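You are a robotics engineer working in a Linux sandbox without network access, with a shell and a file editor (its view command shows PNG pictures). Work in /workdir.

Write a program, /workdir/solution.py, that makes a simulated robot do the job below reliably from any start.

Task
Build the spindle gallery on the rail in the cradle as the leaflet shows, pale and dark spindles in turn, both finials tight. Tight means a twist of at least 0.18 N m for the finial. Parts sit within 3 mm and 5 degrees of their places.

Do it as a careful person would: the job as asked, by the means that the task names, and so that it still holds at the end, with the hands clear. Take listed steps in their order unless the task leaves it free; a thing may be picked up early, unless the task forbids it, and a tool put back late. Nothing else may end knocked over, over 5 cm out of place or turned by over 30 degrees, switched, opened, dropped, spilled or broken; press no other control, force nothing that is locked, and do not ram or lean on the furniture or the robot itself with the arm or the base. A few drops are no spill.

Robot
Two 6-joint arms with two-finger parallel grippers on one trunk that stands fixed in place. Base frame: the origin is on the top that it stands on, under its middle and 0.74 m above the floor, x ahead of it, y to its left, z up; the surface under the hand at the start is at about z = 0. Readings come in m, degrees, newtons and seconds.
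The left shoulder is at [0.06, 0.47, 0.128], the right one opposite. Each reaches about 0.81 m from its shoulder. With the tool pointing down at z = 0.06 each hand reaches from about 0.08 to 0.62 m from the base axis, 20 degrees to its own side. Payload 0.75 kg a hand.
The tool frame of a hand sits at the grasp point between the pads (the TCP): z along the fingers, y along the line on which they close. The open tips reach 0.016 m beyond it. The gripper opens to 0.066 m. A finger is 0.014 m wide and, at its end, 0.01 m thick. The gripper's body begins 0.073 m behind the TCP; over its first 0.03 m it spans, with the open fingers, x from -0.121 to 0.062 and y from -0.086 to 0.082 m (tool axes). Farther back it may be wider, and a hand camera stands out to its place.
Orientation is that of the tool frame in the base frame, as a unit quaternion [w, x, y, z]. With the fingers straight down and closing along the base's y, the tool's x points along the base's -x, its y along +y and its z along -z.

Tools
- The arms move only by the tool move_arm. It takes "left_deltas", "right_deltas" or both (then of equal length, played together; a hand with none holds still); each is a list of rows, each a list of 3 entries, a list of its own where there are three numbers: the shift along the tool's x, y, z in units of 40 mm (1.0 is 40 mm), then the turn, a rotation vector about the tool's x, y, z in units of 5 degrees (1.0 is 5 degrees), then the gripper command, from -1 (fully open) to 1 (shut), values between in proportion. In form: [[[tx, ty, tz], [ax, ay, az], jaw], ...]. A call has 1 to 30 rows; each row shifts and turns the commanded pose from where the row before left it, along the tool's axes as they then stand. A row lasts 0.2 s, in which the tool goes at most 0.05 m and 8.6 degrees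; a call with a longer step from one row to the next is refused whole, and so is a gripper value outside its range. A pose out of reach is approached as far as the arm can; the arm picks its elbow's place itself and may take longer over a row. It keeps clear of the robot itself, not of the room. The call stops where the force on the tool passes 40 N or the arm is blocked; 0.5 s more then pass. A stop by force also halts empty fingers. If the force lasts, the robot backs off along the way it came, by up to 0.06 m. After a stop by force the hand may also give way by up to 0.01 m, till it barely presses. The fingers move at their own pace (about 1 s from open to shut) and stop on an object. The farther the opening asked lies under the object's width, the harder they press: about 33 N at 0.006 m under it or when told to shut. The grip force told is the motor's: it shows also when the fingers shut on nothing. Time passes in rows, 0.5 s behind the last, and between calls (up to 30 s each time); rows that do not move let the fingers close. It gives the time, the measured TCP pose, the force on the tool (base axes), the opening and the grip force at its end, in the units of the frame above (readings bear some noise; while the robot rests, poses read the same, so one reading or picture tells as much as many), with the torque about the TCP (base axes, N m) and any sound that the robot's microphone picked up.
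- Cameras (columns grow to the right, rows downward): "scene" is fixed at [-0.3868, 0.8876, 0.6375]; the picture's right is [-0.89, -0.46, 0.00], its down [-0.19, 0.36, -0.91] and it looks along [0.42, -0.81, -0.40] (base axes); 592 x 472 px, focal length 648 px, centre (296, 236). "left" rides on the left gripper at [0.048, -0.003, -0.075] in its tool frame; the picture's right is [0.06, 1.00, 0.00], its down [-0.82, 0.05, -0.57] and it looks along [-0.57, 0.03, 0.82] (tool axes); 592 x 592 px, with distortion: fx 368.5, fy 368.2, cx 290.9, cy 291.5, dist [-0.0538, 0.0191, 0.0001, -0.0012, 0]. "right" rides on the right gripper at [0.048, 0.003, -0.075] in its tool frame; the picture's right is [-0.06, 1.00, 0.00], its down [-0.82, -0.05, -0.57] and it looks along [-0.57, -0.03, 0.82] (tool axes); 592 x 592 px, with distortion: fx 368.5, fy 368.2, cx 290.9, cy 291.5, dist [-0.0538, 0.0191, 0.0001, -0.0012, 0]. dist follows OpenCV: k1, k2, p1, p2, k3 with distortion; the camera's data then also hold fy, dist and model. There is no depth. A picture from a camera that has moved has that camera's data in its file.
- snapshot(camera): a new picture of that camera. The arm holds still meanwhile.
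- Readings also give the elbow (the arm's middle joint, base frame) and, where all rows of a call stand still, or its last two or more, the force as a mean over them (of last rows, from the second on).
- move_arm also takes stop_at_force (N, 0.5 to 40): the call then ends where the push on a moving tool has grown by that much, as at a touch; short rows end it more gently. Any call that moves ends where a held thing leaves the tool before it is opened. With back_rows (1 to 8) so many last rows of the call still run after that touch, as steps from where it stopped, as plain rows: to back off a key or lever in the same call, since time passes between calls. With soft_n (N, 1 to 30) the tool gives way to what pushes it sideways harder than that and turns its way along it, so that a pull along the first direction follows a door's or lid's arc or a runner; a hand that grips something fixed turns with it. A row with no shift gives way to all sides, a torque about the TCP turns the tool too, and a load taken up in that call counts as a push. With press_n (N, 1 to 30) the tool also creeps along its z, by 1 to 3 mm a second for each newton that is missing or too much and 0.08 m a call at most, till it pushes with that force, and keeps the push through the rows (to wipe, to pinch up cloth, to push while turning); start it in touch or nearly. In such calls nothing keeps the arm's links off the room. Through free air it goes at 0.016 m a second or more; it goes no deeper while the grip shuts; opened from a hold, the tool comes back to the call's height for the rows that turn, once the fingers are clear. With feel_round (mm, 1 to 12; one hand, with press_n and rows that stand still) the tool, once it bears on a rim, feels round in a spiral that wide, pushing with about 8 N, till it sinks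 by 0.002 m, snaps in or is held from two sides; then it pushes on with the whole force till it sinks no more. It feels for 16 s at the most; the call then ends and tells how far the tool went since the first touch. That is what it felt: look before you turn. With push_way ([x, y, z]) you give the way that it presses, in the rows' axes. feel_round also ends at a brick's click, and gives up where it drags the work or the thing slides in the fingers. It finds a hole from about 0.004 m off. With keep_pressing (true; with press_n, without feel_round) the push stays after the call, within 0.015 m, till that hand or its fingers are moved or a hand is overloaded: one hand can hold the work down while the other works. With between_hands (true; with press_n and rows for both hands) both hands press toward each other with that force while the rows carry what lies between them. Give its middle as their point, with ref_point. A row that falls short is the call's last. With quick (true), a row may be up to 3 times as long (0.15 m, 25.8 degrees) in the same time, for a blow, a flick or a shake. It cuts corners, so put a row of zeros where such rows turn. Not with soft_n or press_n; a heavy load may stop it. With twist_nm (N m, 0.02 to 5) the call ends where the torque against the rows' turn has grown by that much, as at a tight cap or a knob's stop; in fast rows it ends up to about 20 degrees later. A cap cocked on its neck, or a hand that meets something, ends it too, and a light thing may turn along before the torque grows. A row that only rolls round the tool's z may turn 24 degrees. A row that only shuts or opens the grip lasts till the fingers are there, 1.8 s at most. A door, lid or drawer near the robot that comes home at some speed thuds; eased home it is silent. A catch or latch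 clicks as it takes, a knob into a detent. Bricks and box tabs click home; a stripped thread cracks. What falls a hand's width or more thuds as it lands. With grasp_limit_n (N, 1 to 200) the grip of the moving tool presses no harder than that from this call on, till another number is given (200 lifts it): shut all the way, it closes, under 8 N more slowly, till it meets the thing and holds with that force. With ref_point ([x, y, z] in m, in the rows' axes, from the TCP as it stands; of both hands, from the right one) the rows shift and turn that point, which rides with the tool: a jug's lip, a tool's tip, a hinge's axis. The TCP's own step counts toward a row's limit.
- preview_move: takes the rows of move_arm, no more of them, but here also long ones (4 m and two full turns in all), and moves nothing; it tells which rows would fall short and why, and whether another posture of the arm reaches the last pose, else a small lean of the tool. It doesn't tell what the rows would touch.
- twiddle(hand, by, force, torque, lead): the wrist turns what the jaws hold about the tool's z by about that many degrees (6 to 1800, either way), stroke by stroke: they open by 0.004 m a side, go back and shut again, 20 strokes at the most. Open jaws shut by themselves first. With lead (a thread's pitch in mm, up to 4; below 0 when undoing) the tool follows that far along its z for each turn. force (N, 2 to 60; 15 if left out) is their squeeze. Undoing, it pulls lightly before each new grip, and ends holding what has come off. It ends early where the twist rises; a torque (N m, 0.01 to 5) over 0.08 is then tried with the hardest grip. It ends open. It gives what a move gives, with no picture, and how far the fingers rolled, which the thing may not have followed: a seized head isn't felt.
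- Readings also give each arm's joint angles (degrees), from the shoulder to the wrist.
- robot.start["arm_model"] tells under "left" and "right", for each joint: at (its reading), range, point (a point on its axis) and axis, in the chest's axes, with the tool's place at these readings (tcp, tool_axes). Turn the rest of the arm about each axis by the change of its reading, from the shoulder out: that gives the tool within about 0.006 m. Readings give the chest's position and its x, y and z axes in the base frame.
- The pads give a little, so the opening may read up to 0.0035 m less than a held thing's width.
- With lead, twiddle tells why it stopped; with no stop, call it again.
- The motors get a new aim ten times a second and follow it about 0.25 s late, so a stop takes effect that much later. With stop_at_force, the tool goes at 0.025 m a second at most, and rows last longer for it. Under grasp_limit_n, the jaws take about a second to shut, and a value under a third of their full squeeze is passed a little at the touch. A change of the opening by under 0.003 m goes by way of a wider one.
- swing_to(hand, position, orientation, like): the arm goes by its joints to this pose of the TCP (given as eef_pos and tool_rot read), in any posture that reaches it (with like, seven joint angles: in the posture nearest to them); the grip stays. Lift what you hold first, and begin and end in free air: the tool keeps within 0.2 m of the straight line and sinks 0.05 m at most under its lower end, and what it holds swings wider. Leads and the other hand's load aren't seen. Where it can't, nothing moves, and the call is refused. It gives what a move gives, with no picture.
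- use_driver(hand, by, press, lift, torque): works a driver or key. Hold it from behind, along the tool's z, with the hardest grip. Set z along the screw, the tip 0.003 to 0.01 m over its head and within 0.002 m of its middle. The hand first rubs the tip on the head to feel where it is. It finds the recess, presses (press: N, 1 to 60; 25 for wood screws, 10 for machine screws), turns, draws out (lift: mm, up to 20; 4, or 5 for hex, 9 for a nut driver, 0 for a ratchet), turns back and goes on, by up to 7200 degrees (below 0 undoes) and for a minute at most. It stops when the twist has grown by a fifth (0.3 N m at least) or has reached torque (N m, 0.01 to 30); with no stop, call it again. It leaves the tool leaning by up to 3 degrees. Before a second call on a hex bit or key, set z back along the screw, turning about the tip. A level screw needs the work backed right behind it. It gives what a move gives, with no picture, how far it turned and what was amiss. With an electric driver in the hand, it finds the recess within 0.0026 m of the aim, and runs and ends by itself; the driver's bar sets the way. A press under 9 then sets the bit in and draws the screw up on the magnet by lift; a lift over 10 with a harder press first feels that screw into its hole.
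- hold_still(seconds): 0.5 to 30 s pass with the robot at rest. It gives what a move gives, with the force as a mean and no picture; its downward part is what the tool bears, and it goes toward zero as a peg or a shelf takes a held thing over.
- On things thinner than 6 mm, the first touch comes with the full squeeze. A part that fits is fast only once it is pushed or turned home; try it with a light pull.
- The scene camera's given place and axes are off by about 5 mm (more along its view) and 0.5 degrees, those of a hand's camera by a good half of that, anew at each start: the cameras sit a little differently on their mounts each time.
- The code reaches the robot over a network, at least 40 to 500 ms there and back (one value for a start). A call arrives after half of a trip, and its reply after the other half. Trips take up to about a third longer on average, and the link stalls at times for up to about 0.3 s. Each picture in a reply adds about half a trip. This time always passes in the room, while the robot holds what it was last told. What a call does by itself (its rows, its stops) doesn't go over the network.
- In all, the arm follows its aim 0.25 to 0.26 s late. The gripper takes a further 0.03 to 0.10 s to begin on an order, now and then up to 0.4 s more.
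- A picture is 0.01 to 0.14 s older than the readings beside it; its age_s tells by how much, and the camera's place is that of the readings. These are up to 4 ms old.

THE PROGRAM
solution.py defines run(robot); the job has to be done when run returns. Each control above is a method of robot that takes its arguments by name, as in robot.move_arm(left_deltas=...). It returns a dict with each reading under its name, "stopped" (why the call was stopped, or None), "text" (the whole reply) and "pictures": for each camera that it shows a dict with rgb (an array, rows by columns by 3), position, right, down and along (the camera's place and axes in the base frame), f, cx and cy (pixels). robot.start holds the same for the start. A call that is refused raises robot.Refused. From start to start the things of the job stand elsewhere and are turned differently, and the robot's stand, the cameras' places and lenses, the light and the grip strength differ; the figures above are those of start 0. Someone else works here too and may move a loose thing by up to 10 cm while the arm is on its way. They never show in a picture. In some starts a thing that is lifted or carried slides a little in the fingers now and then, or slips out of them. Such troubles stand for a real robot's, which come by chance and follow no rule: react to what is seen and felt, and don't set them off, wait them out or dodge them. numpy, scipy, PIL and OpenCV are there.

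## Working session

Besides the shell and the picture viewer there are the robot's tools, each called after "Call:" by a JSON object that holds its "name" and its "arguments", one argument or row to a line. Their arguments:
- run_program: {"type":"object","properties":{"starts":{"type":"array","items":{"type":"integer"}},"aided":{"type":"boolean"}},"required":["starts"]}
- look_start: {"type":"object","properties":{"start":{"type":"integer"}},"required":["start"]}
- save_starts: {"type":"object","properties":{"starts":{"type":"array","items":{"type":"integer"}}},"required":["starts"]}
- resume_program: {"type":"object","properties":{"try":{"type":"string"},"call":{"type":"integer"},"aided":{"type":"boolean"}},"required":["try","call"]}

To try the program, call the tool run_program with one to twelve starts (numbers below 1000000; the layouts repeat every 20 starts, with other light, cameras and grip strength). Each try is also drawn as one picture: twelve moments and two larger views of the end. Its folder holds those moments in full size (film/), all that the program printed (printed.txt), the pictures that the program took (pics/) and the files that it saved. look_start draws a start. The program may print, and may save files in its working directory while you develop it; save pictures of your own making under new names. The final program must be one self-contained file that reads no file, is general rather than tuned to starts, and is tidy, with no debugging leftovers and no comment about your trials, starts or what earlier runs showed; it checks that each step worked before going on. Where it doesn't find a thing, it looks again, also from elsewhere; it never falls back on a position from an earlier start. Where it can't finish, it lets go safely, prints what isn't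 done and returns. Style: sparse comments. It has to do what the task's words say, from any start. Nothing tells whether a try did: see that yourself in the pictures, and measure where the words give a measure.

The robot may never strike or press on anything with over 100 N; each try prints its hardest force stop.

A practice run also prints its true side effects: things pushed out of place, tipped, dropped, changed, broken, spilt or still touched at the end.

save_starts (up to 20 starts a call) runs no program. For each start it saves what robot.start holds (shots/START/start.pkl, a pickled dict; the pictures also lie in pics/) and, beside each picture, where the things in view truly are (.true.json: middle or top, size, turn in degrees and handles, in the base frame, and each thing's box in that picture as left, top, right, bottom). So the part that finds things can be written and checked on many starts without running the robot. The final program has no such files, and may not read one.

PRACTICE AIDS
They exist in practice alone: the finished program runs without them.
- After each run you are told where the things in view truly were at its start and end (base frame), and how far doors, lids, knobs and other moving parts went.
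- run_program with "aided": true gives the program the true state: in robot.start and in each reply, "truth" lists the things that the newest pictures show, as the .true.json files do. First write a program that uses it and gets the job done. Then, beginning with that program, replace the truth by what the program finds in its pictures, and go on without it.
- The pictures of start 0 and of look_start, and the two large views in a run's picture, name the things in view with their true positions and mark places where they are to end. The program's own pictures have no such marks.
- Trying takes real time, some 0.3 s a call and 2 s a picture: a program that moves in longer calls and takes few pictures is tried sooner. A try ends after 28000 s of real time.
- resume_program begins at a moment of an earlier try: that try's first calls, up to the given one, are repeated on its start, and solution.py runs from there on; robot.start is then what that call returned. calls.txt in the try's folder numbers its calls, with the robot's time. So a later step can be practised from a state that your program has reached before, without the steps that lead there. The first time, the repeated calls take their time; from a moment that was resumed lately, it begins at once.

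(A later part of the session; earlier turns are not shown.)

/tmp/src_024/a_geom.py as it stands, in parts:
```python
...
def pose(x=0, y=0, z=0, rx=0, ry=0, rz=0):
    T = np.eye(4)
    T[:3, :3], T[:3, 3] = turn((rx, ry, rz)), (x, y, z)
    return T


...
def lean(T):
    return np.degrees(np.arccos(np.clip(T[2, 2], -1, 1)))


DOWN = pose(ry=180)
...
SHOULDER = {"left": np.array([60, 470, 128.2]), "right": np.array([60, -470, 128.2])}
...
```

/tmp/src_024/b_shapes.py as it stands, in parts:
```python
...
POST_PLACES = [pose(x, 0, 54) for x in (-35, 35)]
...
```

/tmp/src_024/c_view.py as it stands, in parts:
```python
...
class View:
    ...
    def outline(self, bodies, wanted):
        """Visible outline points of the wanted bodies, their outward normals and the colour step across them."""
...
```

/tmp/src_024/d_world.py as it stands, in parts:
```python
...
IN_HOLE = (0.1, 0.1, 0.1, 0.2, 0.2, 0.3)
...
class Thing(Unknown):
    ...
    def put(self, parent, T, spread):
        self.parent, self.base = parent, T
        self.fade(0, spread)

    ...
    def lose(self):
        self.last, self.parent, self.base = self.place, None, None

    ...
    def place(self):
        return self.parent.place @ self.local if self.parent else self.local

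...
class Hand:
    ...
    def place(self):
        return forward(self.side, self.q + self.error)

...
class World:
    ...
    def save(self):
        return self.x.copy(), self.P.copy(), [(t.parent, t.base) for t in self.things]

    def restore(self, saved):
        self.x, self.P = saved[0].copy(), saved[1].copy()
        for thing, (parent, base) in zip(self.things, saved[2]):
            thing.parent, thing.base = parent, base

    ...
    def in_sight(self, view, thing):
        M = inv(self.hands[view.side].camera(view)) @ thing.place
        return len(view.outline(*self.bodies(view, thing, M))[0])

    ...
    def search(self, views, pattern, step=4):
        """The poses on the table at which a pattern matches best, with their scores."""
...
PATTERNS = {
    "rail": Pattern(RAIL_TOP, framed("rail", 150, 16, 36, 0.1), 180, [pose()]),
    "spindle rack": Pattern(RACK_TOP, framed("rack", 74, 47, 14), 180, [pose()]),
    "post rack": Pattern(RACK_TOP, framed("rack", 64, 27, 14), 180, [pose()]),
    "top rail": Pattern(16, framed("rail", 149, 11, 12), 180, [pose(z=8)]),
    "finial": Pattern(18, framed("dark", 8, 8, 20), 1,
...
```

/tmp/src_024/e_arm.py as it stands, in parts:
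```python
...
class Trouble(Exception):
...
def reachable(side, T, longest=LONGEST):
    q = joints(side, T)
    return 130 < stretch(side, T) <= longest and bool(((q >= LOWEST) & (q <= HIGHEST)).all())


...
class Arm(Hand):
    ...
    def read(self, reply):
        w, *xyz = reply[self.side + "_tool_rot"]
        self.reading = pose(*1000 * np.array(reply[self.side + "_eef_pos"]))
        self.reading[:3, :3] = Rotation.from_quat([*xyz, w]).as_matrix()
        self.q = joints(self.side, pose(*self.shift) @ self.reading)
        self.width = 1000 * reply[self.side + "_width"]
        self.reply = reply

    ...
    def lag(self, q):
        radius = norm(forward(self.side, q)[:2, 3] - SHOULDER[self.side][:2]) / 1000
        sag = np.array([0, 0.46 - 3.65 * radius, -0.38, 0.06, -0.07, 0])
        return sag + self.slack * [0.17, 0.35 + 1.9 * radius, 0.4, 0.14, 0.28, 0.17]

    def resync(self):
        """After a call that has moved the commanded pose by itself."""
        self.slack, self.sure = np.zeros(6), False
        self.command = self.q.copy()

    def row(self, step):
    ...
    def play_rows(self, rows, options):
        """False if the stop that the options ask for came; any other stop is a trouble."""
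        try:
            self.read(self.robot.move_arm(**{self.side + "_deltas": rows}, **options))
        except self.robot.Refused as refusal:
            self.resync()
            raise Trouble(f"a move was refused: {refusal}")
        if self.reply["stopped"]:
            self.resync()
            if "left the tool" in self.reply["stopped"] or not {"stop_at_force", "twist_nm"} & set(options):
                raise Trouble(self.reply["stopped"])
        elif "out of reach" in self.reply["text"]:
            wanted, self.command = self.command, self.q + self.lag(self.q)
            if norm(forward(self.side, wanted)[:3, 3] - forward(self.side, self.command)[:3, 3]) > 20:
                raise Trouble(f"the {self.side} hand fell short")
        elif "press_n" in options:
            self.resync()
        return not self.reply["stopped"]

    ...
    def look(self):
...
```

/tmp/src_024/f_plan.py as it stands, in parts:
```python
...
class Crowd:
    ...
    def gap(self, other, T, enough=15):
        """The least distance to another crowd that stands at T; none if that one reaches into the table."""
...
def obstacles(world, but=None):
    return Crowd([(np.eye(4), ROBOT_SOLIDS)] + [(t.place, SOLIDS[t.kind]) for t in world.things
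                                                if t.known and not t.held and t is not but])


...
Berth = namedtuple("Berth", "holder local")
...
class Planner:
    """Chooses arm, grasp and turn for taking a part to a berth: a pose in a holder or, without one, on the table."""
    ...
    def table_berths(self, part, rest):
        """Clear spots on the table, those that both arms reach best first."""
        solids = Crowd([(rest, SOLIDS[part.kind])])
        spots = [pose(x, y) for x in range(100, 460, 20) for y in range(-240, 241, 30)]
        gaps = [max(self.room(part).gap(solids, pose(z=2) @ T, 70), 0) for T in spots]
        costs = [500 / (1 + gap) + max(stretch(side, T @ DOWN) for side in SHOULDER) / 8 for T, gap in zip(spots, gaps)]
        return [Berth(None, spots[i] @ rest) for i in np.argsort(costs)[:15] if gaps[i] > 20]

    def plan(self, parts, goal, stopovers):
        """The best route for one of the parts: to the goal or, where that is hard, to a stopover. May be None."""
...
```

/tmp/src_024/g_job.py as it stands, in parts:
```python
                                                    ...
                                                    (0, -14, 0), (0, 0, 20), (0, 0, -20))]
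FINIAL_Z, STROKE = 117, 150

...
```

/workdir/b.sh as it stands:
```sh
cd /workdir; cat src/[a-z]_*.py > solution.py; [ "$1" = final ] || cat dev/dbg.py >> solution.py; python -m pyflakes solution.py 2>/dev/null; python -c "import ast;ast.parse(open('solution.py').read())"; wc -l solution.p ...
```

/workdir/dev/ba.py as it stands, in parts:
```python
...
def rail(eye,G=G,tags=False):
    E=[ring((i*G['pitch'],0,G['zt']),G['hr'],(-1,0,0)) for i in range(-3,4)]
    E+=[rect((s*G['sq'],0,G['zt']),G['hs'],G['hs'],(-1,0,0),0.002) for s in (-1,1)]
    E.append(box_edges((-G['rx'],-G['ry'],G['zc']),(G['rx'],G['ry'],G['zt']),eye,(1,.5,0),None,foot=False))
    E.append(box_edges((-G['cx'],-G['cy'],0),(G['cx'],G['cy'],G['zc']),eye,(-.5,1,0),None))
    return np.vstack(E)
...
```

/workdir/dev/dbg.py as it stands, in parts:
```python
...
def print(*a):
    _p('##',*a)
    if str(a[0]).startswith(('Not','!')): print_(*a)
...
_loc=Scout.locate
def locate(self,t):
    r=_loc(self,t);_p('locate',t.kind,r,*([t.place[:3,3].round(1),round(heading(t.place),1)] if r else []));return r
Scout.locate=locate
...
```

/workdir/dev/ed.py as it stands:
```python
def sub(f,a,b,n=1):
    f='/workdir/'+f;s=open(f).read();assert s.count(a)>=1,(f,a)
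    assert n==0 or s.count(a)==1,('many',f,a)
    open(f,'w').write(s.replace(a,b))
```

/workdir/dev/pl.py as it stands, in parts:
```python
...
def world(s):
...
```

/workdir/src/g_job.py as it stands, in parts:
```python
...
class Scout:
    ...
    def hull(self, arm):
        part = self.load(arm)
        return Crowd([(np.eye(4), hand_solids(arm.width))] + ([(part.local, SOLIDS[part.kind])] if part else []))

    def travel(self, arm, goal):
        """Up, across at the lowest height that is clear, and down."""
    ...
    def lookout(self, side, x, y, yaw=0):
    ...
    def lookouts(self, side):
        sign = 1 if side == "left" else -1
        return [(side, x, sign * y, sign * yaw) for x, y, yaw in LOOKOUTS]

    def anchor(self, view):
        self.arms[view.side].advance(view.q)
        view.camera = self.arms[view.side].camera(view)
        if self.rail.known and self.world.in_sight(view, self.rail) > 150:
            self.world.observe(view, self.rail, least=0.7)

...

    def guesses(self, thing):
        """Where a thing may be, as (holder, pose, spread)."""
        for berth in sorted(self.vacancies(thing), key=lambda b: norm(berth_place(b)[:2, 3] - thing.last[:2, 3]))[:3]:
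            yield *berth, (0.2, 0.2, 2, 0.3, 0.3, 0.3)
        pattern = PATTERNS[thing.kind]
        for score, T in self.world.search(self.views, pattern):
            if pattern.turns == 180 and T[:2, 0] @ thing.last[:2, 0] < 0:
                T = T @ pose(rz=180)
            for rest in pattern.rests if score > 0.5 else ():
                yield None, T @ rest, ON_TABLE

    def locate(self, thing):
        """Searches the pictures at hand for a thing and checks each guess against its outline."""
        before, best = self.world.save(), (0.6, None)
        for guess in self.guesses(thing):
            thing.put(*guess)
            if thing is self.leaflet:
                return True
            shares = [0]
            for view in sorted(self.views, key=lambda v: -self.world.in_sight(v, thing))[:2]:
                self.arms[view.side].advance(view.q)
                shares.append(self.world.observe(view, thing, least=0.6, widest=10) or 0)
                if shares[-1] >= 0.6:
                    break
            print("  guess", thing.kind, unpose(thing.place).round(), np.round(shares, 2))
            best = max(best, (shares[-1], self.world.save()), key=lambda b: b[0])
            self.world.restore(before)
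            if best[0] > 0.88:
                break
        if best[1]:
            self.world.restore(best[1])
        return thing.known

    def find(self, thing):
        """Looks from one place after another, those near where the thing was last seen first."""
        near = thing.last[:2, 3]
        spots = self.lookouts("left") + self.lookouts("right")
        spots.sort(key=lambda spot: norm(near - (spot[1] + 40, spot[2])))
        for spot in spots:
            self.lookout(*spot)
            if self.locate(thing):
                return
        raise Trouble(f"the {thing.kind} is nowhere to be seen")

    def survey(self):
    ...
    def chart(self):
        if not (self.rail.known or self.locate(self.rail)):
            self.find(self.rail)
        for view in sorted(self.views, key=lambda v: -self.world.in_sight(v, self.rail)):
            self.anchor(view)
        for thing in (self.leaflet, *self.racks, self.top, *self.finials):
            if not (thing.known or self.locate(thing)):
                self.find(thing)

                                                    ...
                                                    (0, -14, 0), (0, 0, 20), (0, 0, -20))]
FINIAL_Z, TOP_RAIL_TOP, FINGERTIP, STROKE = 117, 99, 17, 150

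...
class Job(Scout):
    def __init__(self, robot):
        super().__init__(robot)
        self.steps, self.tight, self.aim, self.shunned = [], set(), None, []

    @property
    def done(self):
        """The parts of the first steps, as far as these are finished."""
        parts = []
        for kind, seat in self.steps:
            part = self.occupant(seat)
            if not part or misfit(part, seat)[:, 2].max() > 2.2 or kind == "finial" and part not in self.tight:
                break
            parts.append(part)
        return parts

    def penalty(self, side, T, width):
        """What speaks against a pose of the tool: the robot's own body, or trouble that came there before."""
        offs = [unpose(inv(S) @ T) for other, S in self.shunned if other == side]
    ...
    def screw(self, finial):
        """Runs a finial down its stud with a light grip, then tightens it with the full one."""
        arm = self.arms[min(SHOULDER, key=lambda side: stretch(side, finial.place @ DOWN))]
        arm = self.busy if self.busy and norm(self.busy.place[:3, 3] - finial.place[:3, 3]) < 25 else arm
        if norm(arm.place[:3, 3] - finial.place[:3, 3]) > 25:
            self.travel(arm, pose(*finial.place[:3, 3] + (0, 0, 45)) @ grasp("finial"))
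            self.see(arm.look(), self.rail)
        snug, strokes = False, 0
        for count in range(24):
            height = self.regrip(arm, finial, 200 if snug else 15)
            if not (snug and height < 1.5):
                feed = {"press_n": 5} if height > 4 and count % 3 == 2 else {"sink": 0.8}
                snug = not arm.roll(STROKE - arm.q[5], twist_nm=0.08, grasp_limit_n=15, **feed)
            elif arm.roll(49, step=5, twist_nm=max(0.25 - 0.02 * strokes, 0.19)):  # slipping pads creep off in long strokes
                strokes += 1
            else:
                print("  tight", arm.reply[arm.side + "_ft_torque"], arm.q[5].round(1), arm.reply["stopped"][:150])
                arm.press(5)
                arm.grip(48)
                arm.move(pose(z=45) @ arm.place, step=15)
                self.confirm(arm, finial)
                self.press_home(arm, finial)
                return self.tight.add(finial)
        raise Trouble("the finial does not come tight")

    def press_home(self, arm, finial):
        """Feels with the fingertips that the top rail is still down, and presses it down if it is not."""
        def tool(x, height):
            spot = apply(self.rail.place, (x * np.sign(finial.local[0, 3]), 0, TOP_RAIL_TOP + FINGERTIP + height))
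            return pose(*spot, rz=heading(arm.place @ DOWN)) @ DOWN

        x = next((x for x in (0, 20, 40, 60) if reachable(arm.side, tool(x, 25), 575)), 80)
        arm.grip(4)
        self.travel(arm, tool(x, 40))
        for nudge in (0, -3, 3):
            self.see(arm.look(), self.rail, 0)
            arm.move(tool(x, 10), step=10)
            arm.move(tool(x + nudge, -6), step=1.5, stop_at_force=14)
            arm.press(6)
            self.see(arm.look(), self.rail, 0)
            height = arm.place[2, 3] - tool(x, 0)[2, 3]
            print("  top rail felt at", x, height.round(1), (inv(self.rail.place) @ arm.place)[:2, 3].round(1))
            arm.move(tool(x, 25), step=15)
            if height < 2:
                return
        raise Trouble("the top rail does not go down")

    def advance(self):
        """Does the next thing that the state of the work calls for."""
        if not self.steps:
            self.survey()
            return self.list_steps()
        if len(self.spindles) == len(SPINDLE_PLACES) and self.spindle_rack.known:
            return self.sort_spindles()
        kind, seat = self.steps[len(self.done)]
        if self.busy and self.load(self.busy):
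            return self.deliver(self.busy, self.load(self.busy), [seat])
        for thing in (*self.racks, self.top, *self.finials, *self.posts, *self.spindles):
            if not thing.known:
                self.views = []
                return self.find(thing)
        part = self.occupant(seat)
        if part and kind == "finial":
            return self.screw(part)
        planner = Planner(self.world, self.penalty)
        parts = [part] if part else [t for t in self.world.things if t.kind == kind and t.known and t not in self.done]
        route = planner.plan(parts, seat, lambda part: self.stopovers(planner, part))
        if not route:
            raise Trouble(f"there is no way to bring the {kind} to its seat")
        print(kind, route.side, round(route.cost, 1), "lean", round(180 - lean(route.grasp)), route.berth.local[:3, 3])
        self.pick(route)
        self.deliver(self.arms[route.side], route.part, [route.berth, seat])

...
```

View /workdir/runs/027_start152/pics/000_scene.png

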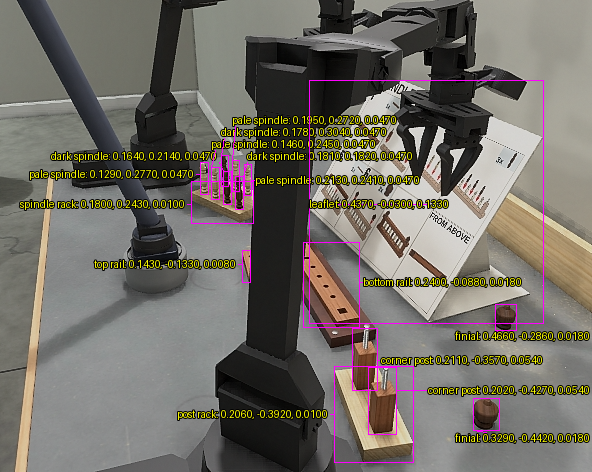

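```bash
cd /workdir; cp -r src /tmp/src_026; cat > /tmp/p4.py <<'EOF'
exec(open('/workdir/dev/ed.py').read())
import re
s=open('/workdir/src/g_job.py').read()
a=s.index('    def press_home(');b=s.index('    def advance(self):\n        """Does')
open('/workdir/src/g_job.py','w').write(s[:a]+s[b:])
sub('src/g_job.py','                self.press_home(arm, finial)\n','')
sub('src/g_job.py','FINIAL_Z, TOP_RAIL_TOP, FINGERTIP, STROKE = 117, 99, 17, 150','FINIAL_Z, STROKE = 117, 150')
sub('src/g_job.py','''    def guesses(self, thing):''','''    def guesses(self, thing, views):''')
sub('src/g_job.py','self.world.search(self.views, pattern)','self.world.search(views, pattern)')
sub('src/g_job.py','''    def locate(self, thing):
        """Searches the pictures at hand for a thing and checks each guess against its outline."""
        before, best = self.world.save(), (0.6, None)
        for guess in self.guesses(thing):''','''    def locate(self, thing, views):
        """Searches pictures for a thing and checks each guess against its outline."""
        before, best = self.world.save(), (0.6, None)
        for guess in self.guesses(thing, views):''')
sub('src/g_job.py','for view in sorted(self.views, key=lambda v: -self.world.in_sight(v, thing))[:2]:','for view in sorted(views, key=lambda v: -self.world.in_sight(v, thing))[:2]:')
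sub('src/g_job.py','best = max(best, (shares[-1], self.world.save()), key=lambda b: b[0])','best = max(best, (shares[-1] - 0.05 * thing.fallen, self.world.save()), key=lambda b: b[0])')
sub('src/g_job.py','''    def find(self, thing):
        """Looks from one place after another, those near where the thing was last seen first."""
        near = thing.last[:2, 3]
        spots = self.lookouts("left") + self.lookouts("right")
        spots.sort(key=lambda spot: norm(near - (spot[1] + 40, spot[2])))
        for spot in spots:
            self.lookout(*spot)
            if self.locate(thing):
                return
        raise Trouble(f"the {thing.kind} is nowhere to be seen")
''','''    def examine(self, part):
        """Finds a part afresh in pictures from close by."""
        spot, room = part.place[:3, 3], obstacles(self.world)
        arm = self.arms[min(SHOULDER, key=lambda side: norm(SHOULDER[side] - spot))]
        outward, views = np.degrees(np.arctan2(*(spot - SHOULDER[arm.side])[1::-1])), []
        for yaw in (-35, 35):
            tools = (pose(*spot[:2], z, rz=outward + yaw) @ pose(-back) @ DOWN for z in (130, 170, 220) for back in (40, 80, 120))
            T = next((T for T in tools if reachable(arm.side, T) and room.gap(self.hull(arm), T) >= 15), None)
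            if T is not None:
                self.travel(arm, T)
                views.append(arm.look())
                self.anchor(views[-1])
        self.views += views
        part.lose()
        return bool(views) and self.locate(part, views)

    def find(self, thing):
        """Tries the pictures at hand, then looks from one place after another, near where the thing was last seen first."""
        spots = self.lookouts("left") + self.lookouts("right")
        spots.sort(key=lambda spot: norm(thing.last[:2, 3] - (spot[1] + 40, spot[2])))
        while not (self.views and self.locate(thing, self.views) and (not thing.fallen or self.examine(thing))):
            if not spots:
                raise Trouble(f"the {thing.kind} is nowhere to be seen")
            self.lookout(*spots.pop(0))
''')
sub('src/g_job.py','''        if not (self.rail.known or self.locate(self.rail)):
            self.find(self.rail)''','''        if not self.rail.known:
            self.find(self.rail)''')
sub('src/g_job.py','''            if not (thing.known or self.locate(thing)):
                self.find(thing)''','''            if not thing.known:
                self.find(thing)''')
sub('src/g_job.py','''        if not route:
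            raise Trouble''','''        if not route:
            for loose in (part for part in parts if not part.parent):
                loose.lose()
            raise Trouble''')
sub('src/d_world.py','''    @property
    def local(self):''','''    @property
    def fallen(self):
        return lean(self.place) > 45

    @property
    def local(self):''')
sub('dev/dbg.py','''def locate(self,t):
    r=_loc(self,t)''','''def locate(self,t,views):
    r=_loc(self,t,views)''')
sub('src/e_arm.py','''    def resync(self):
        """After a call that has moved the commanded pose by itself."""
        self.slack, self.sure = np.zeros(6), False
        self.command = self.q.copy()
''','''    def resync(self, sag=0.0):
        """After a call that has moved the commanded pose by itself, and left that share of the sag's lead in it."""
        self.slack, self.sure = np.zeros(6), False
        self.command = self.q + sag * self.lag(self.q)
''')
EOF
python /tmp/p4.py; cat dev/rs.py | head -60; cat dev/pl.py; cat dev/fault.py; cat dev/u.py
```

```text
exec(open('/workdir/dev/u.py').read())
import ast,collections
class A: pass
out=collections.defaultdict(list)
for d in sorted(g for r in sys.argv[1:] for g in glob.glob(f'runs/{r}_*')):
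    M=[m for m in map(ast.literal_eval,open(d+'/moves.txt')) if m[0]!='look'];k=0;ev=None
    for l in open(d+'/dbg.txt'):
        if l.startswith('   roll'):
            if 'torque grew' in l: ev='twist tight' if 'roll 49' in l else 'twist snug'+(' press' if 'press_n' in l else '')
            elif 'press_n' in l: ev='roll press'
        elif l.startswith('   press'): ev='press after '+str(ev)
        elif l.startswith('   send'):
            side,c0,q0,cs,n,q1,r,o,slack=M[k];k+=1
            isgrip=n==1 and np.allclose(c0,cs[-1],atol=2e-3)
            if not r: ev='force stop' + (' (in contact)' if 0 else '');continue
            if isgrip or o: continue
            a=A();a.side=side;a.slack=np.array(slack);q1=np.array(q1)
            want=np.array(cs[-1])-Arm.lag(a,q1);a.slack=np.zeros(6)
            F=lambda q:forward(side,q)[:3,3]
            e=F(q1)-F(want);sag=F(q1+Arm.lag(a,q1))-F(q1)
            up=F(q1)[2]>F(np.array(q0))[2]+8
            if up: out[ev].append((e[2],sag[2],norm(e[:2])))
            ev=None
for k,v in out.items():
    v=np.array(v);print(k,len(v),'ez %.1f sd %.1f  sag %.1f  exy %.1f'%(v[:,0].mean(),v[:,0].std(),v[:,1].mean(),v[:,2].mean()), 'corr %.2f'%np.corrcoef(v[:,0],v[:,1])[0,1])
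exec(open('dev/u.py').read())
def world(s):
    W=World();T=truth(s);P={}
    def add(kind,M,parent=None):
        t=Thing(W,kind);t.put(parent,M,IN_HOLE);P.setdefault(kind,[]).append(t);return t
    for t in T:
        c=np.array(t['centre'])*1e3;k={'bottom rail':'rail','corner post':'post','pale spindle':'pale','dark spindle':'dark'}.get(t['name'],t['name'])
        if k=='leaflet': add(k,pose(c[0],c[1],rz=t['yaw'])@pose(y=-96.5))
        elif k in SOLIDS: add(k,pose(c[0],c[1],0 if k in('rail','post rack','spindle rack') else c[2],rz=t['yaw']))
    for k,r in (('pale','spindle rack'),('dark','spindle rack'),('post','post rack')):
        for t in P.get(k,[]):
            if r in P: t.put(P[r][0],inv(P[r][0].place)@t.place,IN_HOLE)
    return W,P
if __name__=='__main__':
  for s in map(int,sys.argv[1:]):
    W,P=world(s);rail=P['rail'][0];t0=time.time();out=[]
    racks={k:(P[r][0],pl) for k,r,pl in (('pale','spindle rack',SPINDLE_PLACES),('dark','spindle rack',SPINDLE_PLACES),('post','post rack',POST_PLACES)) if r in P}
    seq=[('post',x,62) for x in(-128,128)]+[('pale',x,55) for x in(90,30,-30,-90)]+[('dark',x,55) for x in(60,0,-60)]+[('top rail',0,91)]+[('finial',x,117) for x in(-128,128)]
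    done=[]
    for i,(k,x,z) in enumerate(seq):
      for rep in range(3):
        parts=[t for t in P.get(k,[]) if t not in done]
        if not parts: out.append('-');break
        pl=Planner(W,lambda *a:0);goal=Berth(rail,pose(x,0,z))
        def stop(part):
            if k in racks:
                B=[Berth(rail,pose(x,0,z)) for k2,x,z in seq[i+1:] if k2==k]+[Berth(racks[k][0],T) for T in racks[k][1]]
                return [b for b in B if all(norm(berth_place(b)[:3,3]-t.place[:3,3])>10 for t in W.things)]
            return pl.table_berths(part,PATTERNS[k].rests[0]@pose(rz=90))
        f=pl.plan(parts,goal,stop)
        if not f: out.append(k[:2]+'NONE');parts[0].put(rail,pose(x,0,z),IN_HOLE);done.append(parts[0]);break
        out.append('%s%s%d/%.0f%s'%(k[:2],f.side[0].upper(),round(180-lean(f.grasp)),f.cost,'' if f.berth is goal else '*via%s'%(f.berth.local[:2,3].round(),)));f.part.put(*f.berth,IN_HOLE)
        if f.berth is goal: done.append(f.part);break
    print(s,' '.join(out),round(time.time()-t0),flush=True)

# ---- practice only: the debug build lets go of one part itself, to rehearse picking it up again
import random
KINDS=__KINDS__
FAULT=[random.Random(os.urandom(8)).choice(KINDS)]
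def list_steps(self):
    _ls(self);k=FAULT[0][0];print('! FAULT',FAULT,os.getcwd())
    self.steps=[s for s in self.steps if s[0]=='post' and k=='finial'][:1]+[s for s in self.steps if s[0]==k][:1]
Job.list_steps=list_steps
_del=Job.deliver
def deliver(self,arm,part,berths):
    if FAULT and FAULT[0][0]==part.kind:
        _,phase=FAULT.pop()
        T=arm.place;goal=pose(z=50)@carrier(part,berths[0]);goal[:3,:3]=T[:3,:3]
        if phase=='high': arm.move(pose(z=40)@T)
        if phase=='mid':
            M=between(T,goal,0.5);M[2,3]=175;self.travel(arm,M)
        if phase=='hover':
            b=Planner(self.world,self.penalty).leave(arm.side,part,inv(part.local),berths[0])[1]
            self.travel(arm,carrier(part,b,z=FEET[part.kind][1]+22))
        arm.grip(arm.width+8);arm.grip(0)
        print('! let go at',part.place[:3,3].round())
        raise Trouble('rehearsal')
    _del(self,arm,part,berths)
Job.deliver=deliver
import os;os.environ['OMP_NUM_THREADS']='1';os.environ['OPENBLAS_NUM_THREADS']='1'
import glob,json,pickle,sys,time
sys.path.insert(0,'/workdir/dev')
for _f in sorted(glob.glob('/workdir/src/[a-z]_*.py')): exec(compile(open(_f).read(),_f,'exec'))
from mont import mont
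from tru import truth
from PIL import Image
np.set_printoptions(suppress=True,linewidth=170,precision=2)
def loadpic(f):
    p=json.load(open(f[:-4]+'.json'));p['rgb']=np.array(Image.open(f).convert('RGB'));return p
def snaps(run):
    L=pickle.load(open(f'/workdir/runs/{run}/log.pkl','rb'))
    return [(side,d) for w,side,d in L if w=='snap']
def canvas(v,k=2,gamma=1):
    return cv2.resize((255*(np.clip(v.image,0,255)/255)**gamma).astype(np.uint8),None,fx=k,fy=k,interpolation=cv2.INTER_CUBIC)
def dots(img,uv,col=(0,255,0),k=2):
    for u in uv:
        if np.abs(u).max()<3000: cv2.circle(img,(int((u[0]*k+(k-1)/2)*16),int((u[1]*k+(k-1)/2)*16)),14,col,-1,cv2.LINE_AA,4)
    return img
def placed(M,shape): return [(c,[apply(M,p) for p in ps]) for c,ps in shape]
```

```bash
cd /workdir; cat > /tmp/p5.py <<'EOF'
exec(open('/workdir/dev/ed.py').read())
sub('src/e_arm.py','''        if self.reply["stopped"]:
            self.resync()
''','''        if self.reply["stopped"]:
            self.resync(0.7)
''')
sub('src/e_arm.py','''        elif "press_n" in options:
            self.resync()
''','''        elif "press_n" in options:
            self.resync(0.2)
''')
EOF
python /tmp/p5.py; sh b.sh; cat > /tmp/t1.py <<'EOF'
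exec(open('/workdir/dev/pl.py').read().split("if __name__")[0])
import random
for s in (0,3,7,12):
    W,P=world(s);rail=P['rail'][0]
    for k in ('finial','post'):
      out=[]
      for yaw in range(0,360,45):
        f=P[k][0];pl=Planner(W,lambda *a:0)
        rest=PATTERNS[k].rests[1]
        xy=P['finial'][0].place[:2,3] if k=='finial' else P['finial'][0].place[:2,3]
        old=(f.parent,f.base);sv=W.save()
        if k=='post': P['finial'][0].lose()
        f.put(None,pose(*xy,rz=yaw)@rest,IN_HOLE)
        goal=Berth(rail,pose(128,0,117 if k=='finial' else 62))
        stop=lambda part: pl.table_berths(part,PATTERNS[k].rests[0]@pose(rz=90)) if k=='finial' else [Berth(P['post rack'][0],POST_PLACES[0]),Berth(P['post rack'][0],POST_PLACES[1]),Berth(rail,pose(-128,0,62))]
        if k=='post': P['post'][1].lose()
        r=pl.plan([f],goal,stop)
        out.append('NONE' if not r else '%s%d/%.0f'%(r.side[0],180-lean(r.grasp),r.cost))
        W.restore(sv)
      print(s,k,xy.round(),out,flush=True)
EOF
timeout 500 python /tmp/t1.py
```

```text
1657 solution.py
0 finial [  57. -258.] ['r59/23', 'r50/17', 'r50/17', 'r50/16', 'r50/16', 'r50/17', 'NONE', 'NONE']
0 post [  57. -258.] ['r54/9', 'r54/9', 'NONE', 'r65/11', 'r65/11', 'r59/9', 'r59/9', 'r54/8']
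3 finial [ 153. -108.] ['NONE', 'NONE', 'r50/15', 'NONE', 'r54/17', 'r50/19', 'r54/22', 'NONE']
3 post [ 153. -108.] ['r59/10', 'r54/11', 'r59/14', 'r70/12', 'r70/12', 'r70/12', 'r54/8', 'NONE']
7 finial [ 274. -390.] ['r50/15', 'r50/15', 'NONE', 'NONE', 'NONE', 'r59/23', 'r50/16', 'r50/15']
7 post [ 274. -390.] ['r80/15', 'r80/14', 'r54/9', 'r54/9', 'r54/8', 'r54/8', 'r65/10', 'r65/11']
12 finial [ 329. -442.] ['r50/16', 'r50/16', 'r50/17', 'NONE', 'NONE', 'r50/20', 'r50/17', 'r50/16']
12 post [ 329. -442.] ['r65/16', 'r54/10', 'r54/9', 'r54/8', 'r54/8', 'r54/8', 'r54/9', 'r65/11']
```

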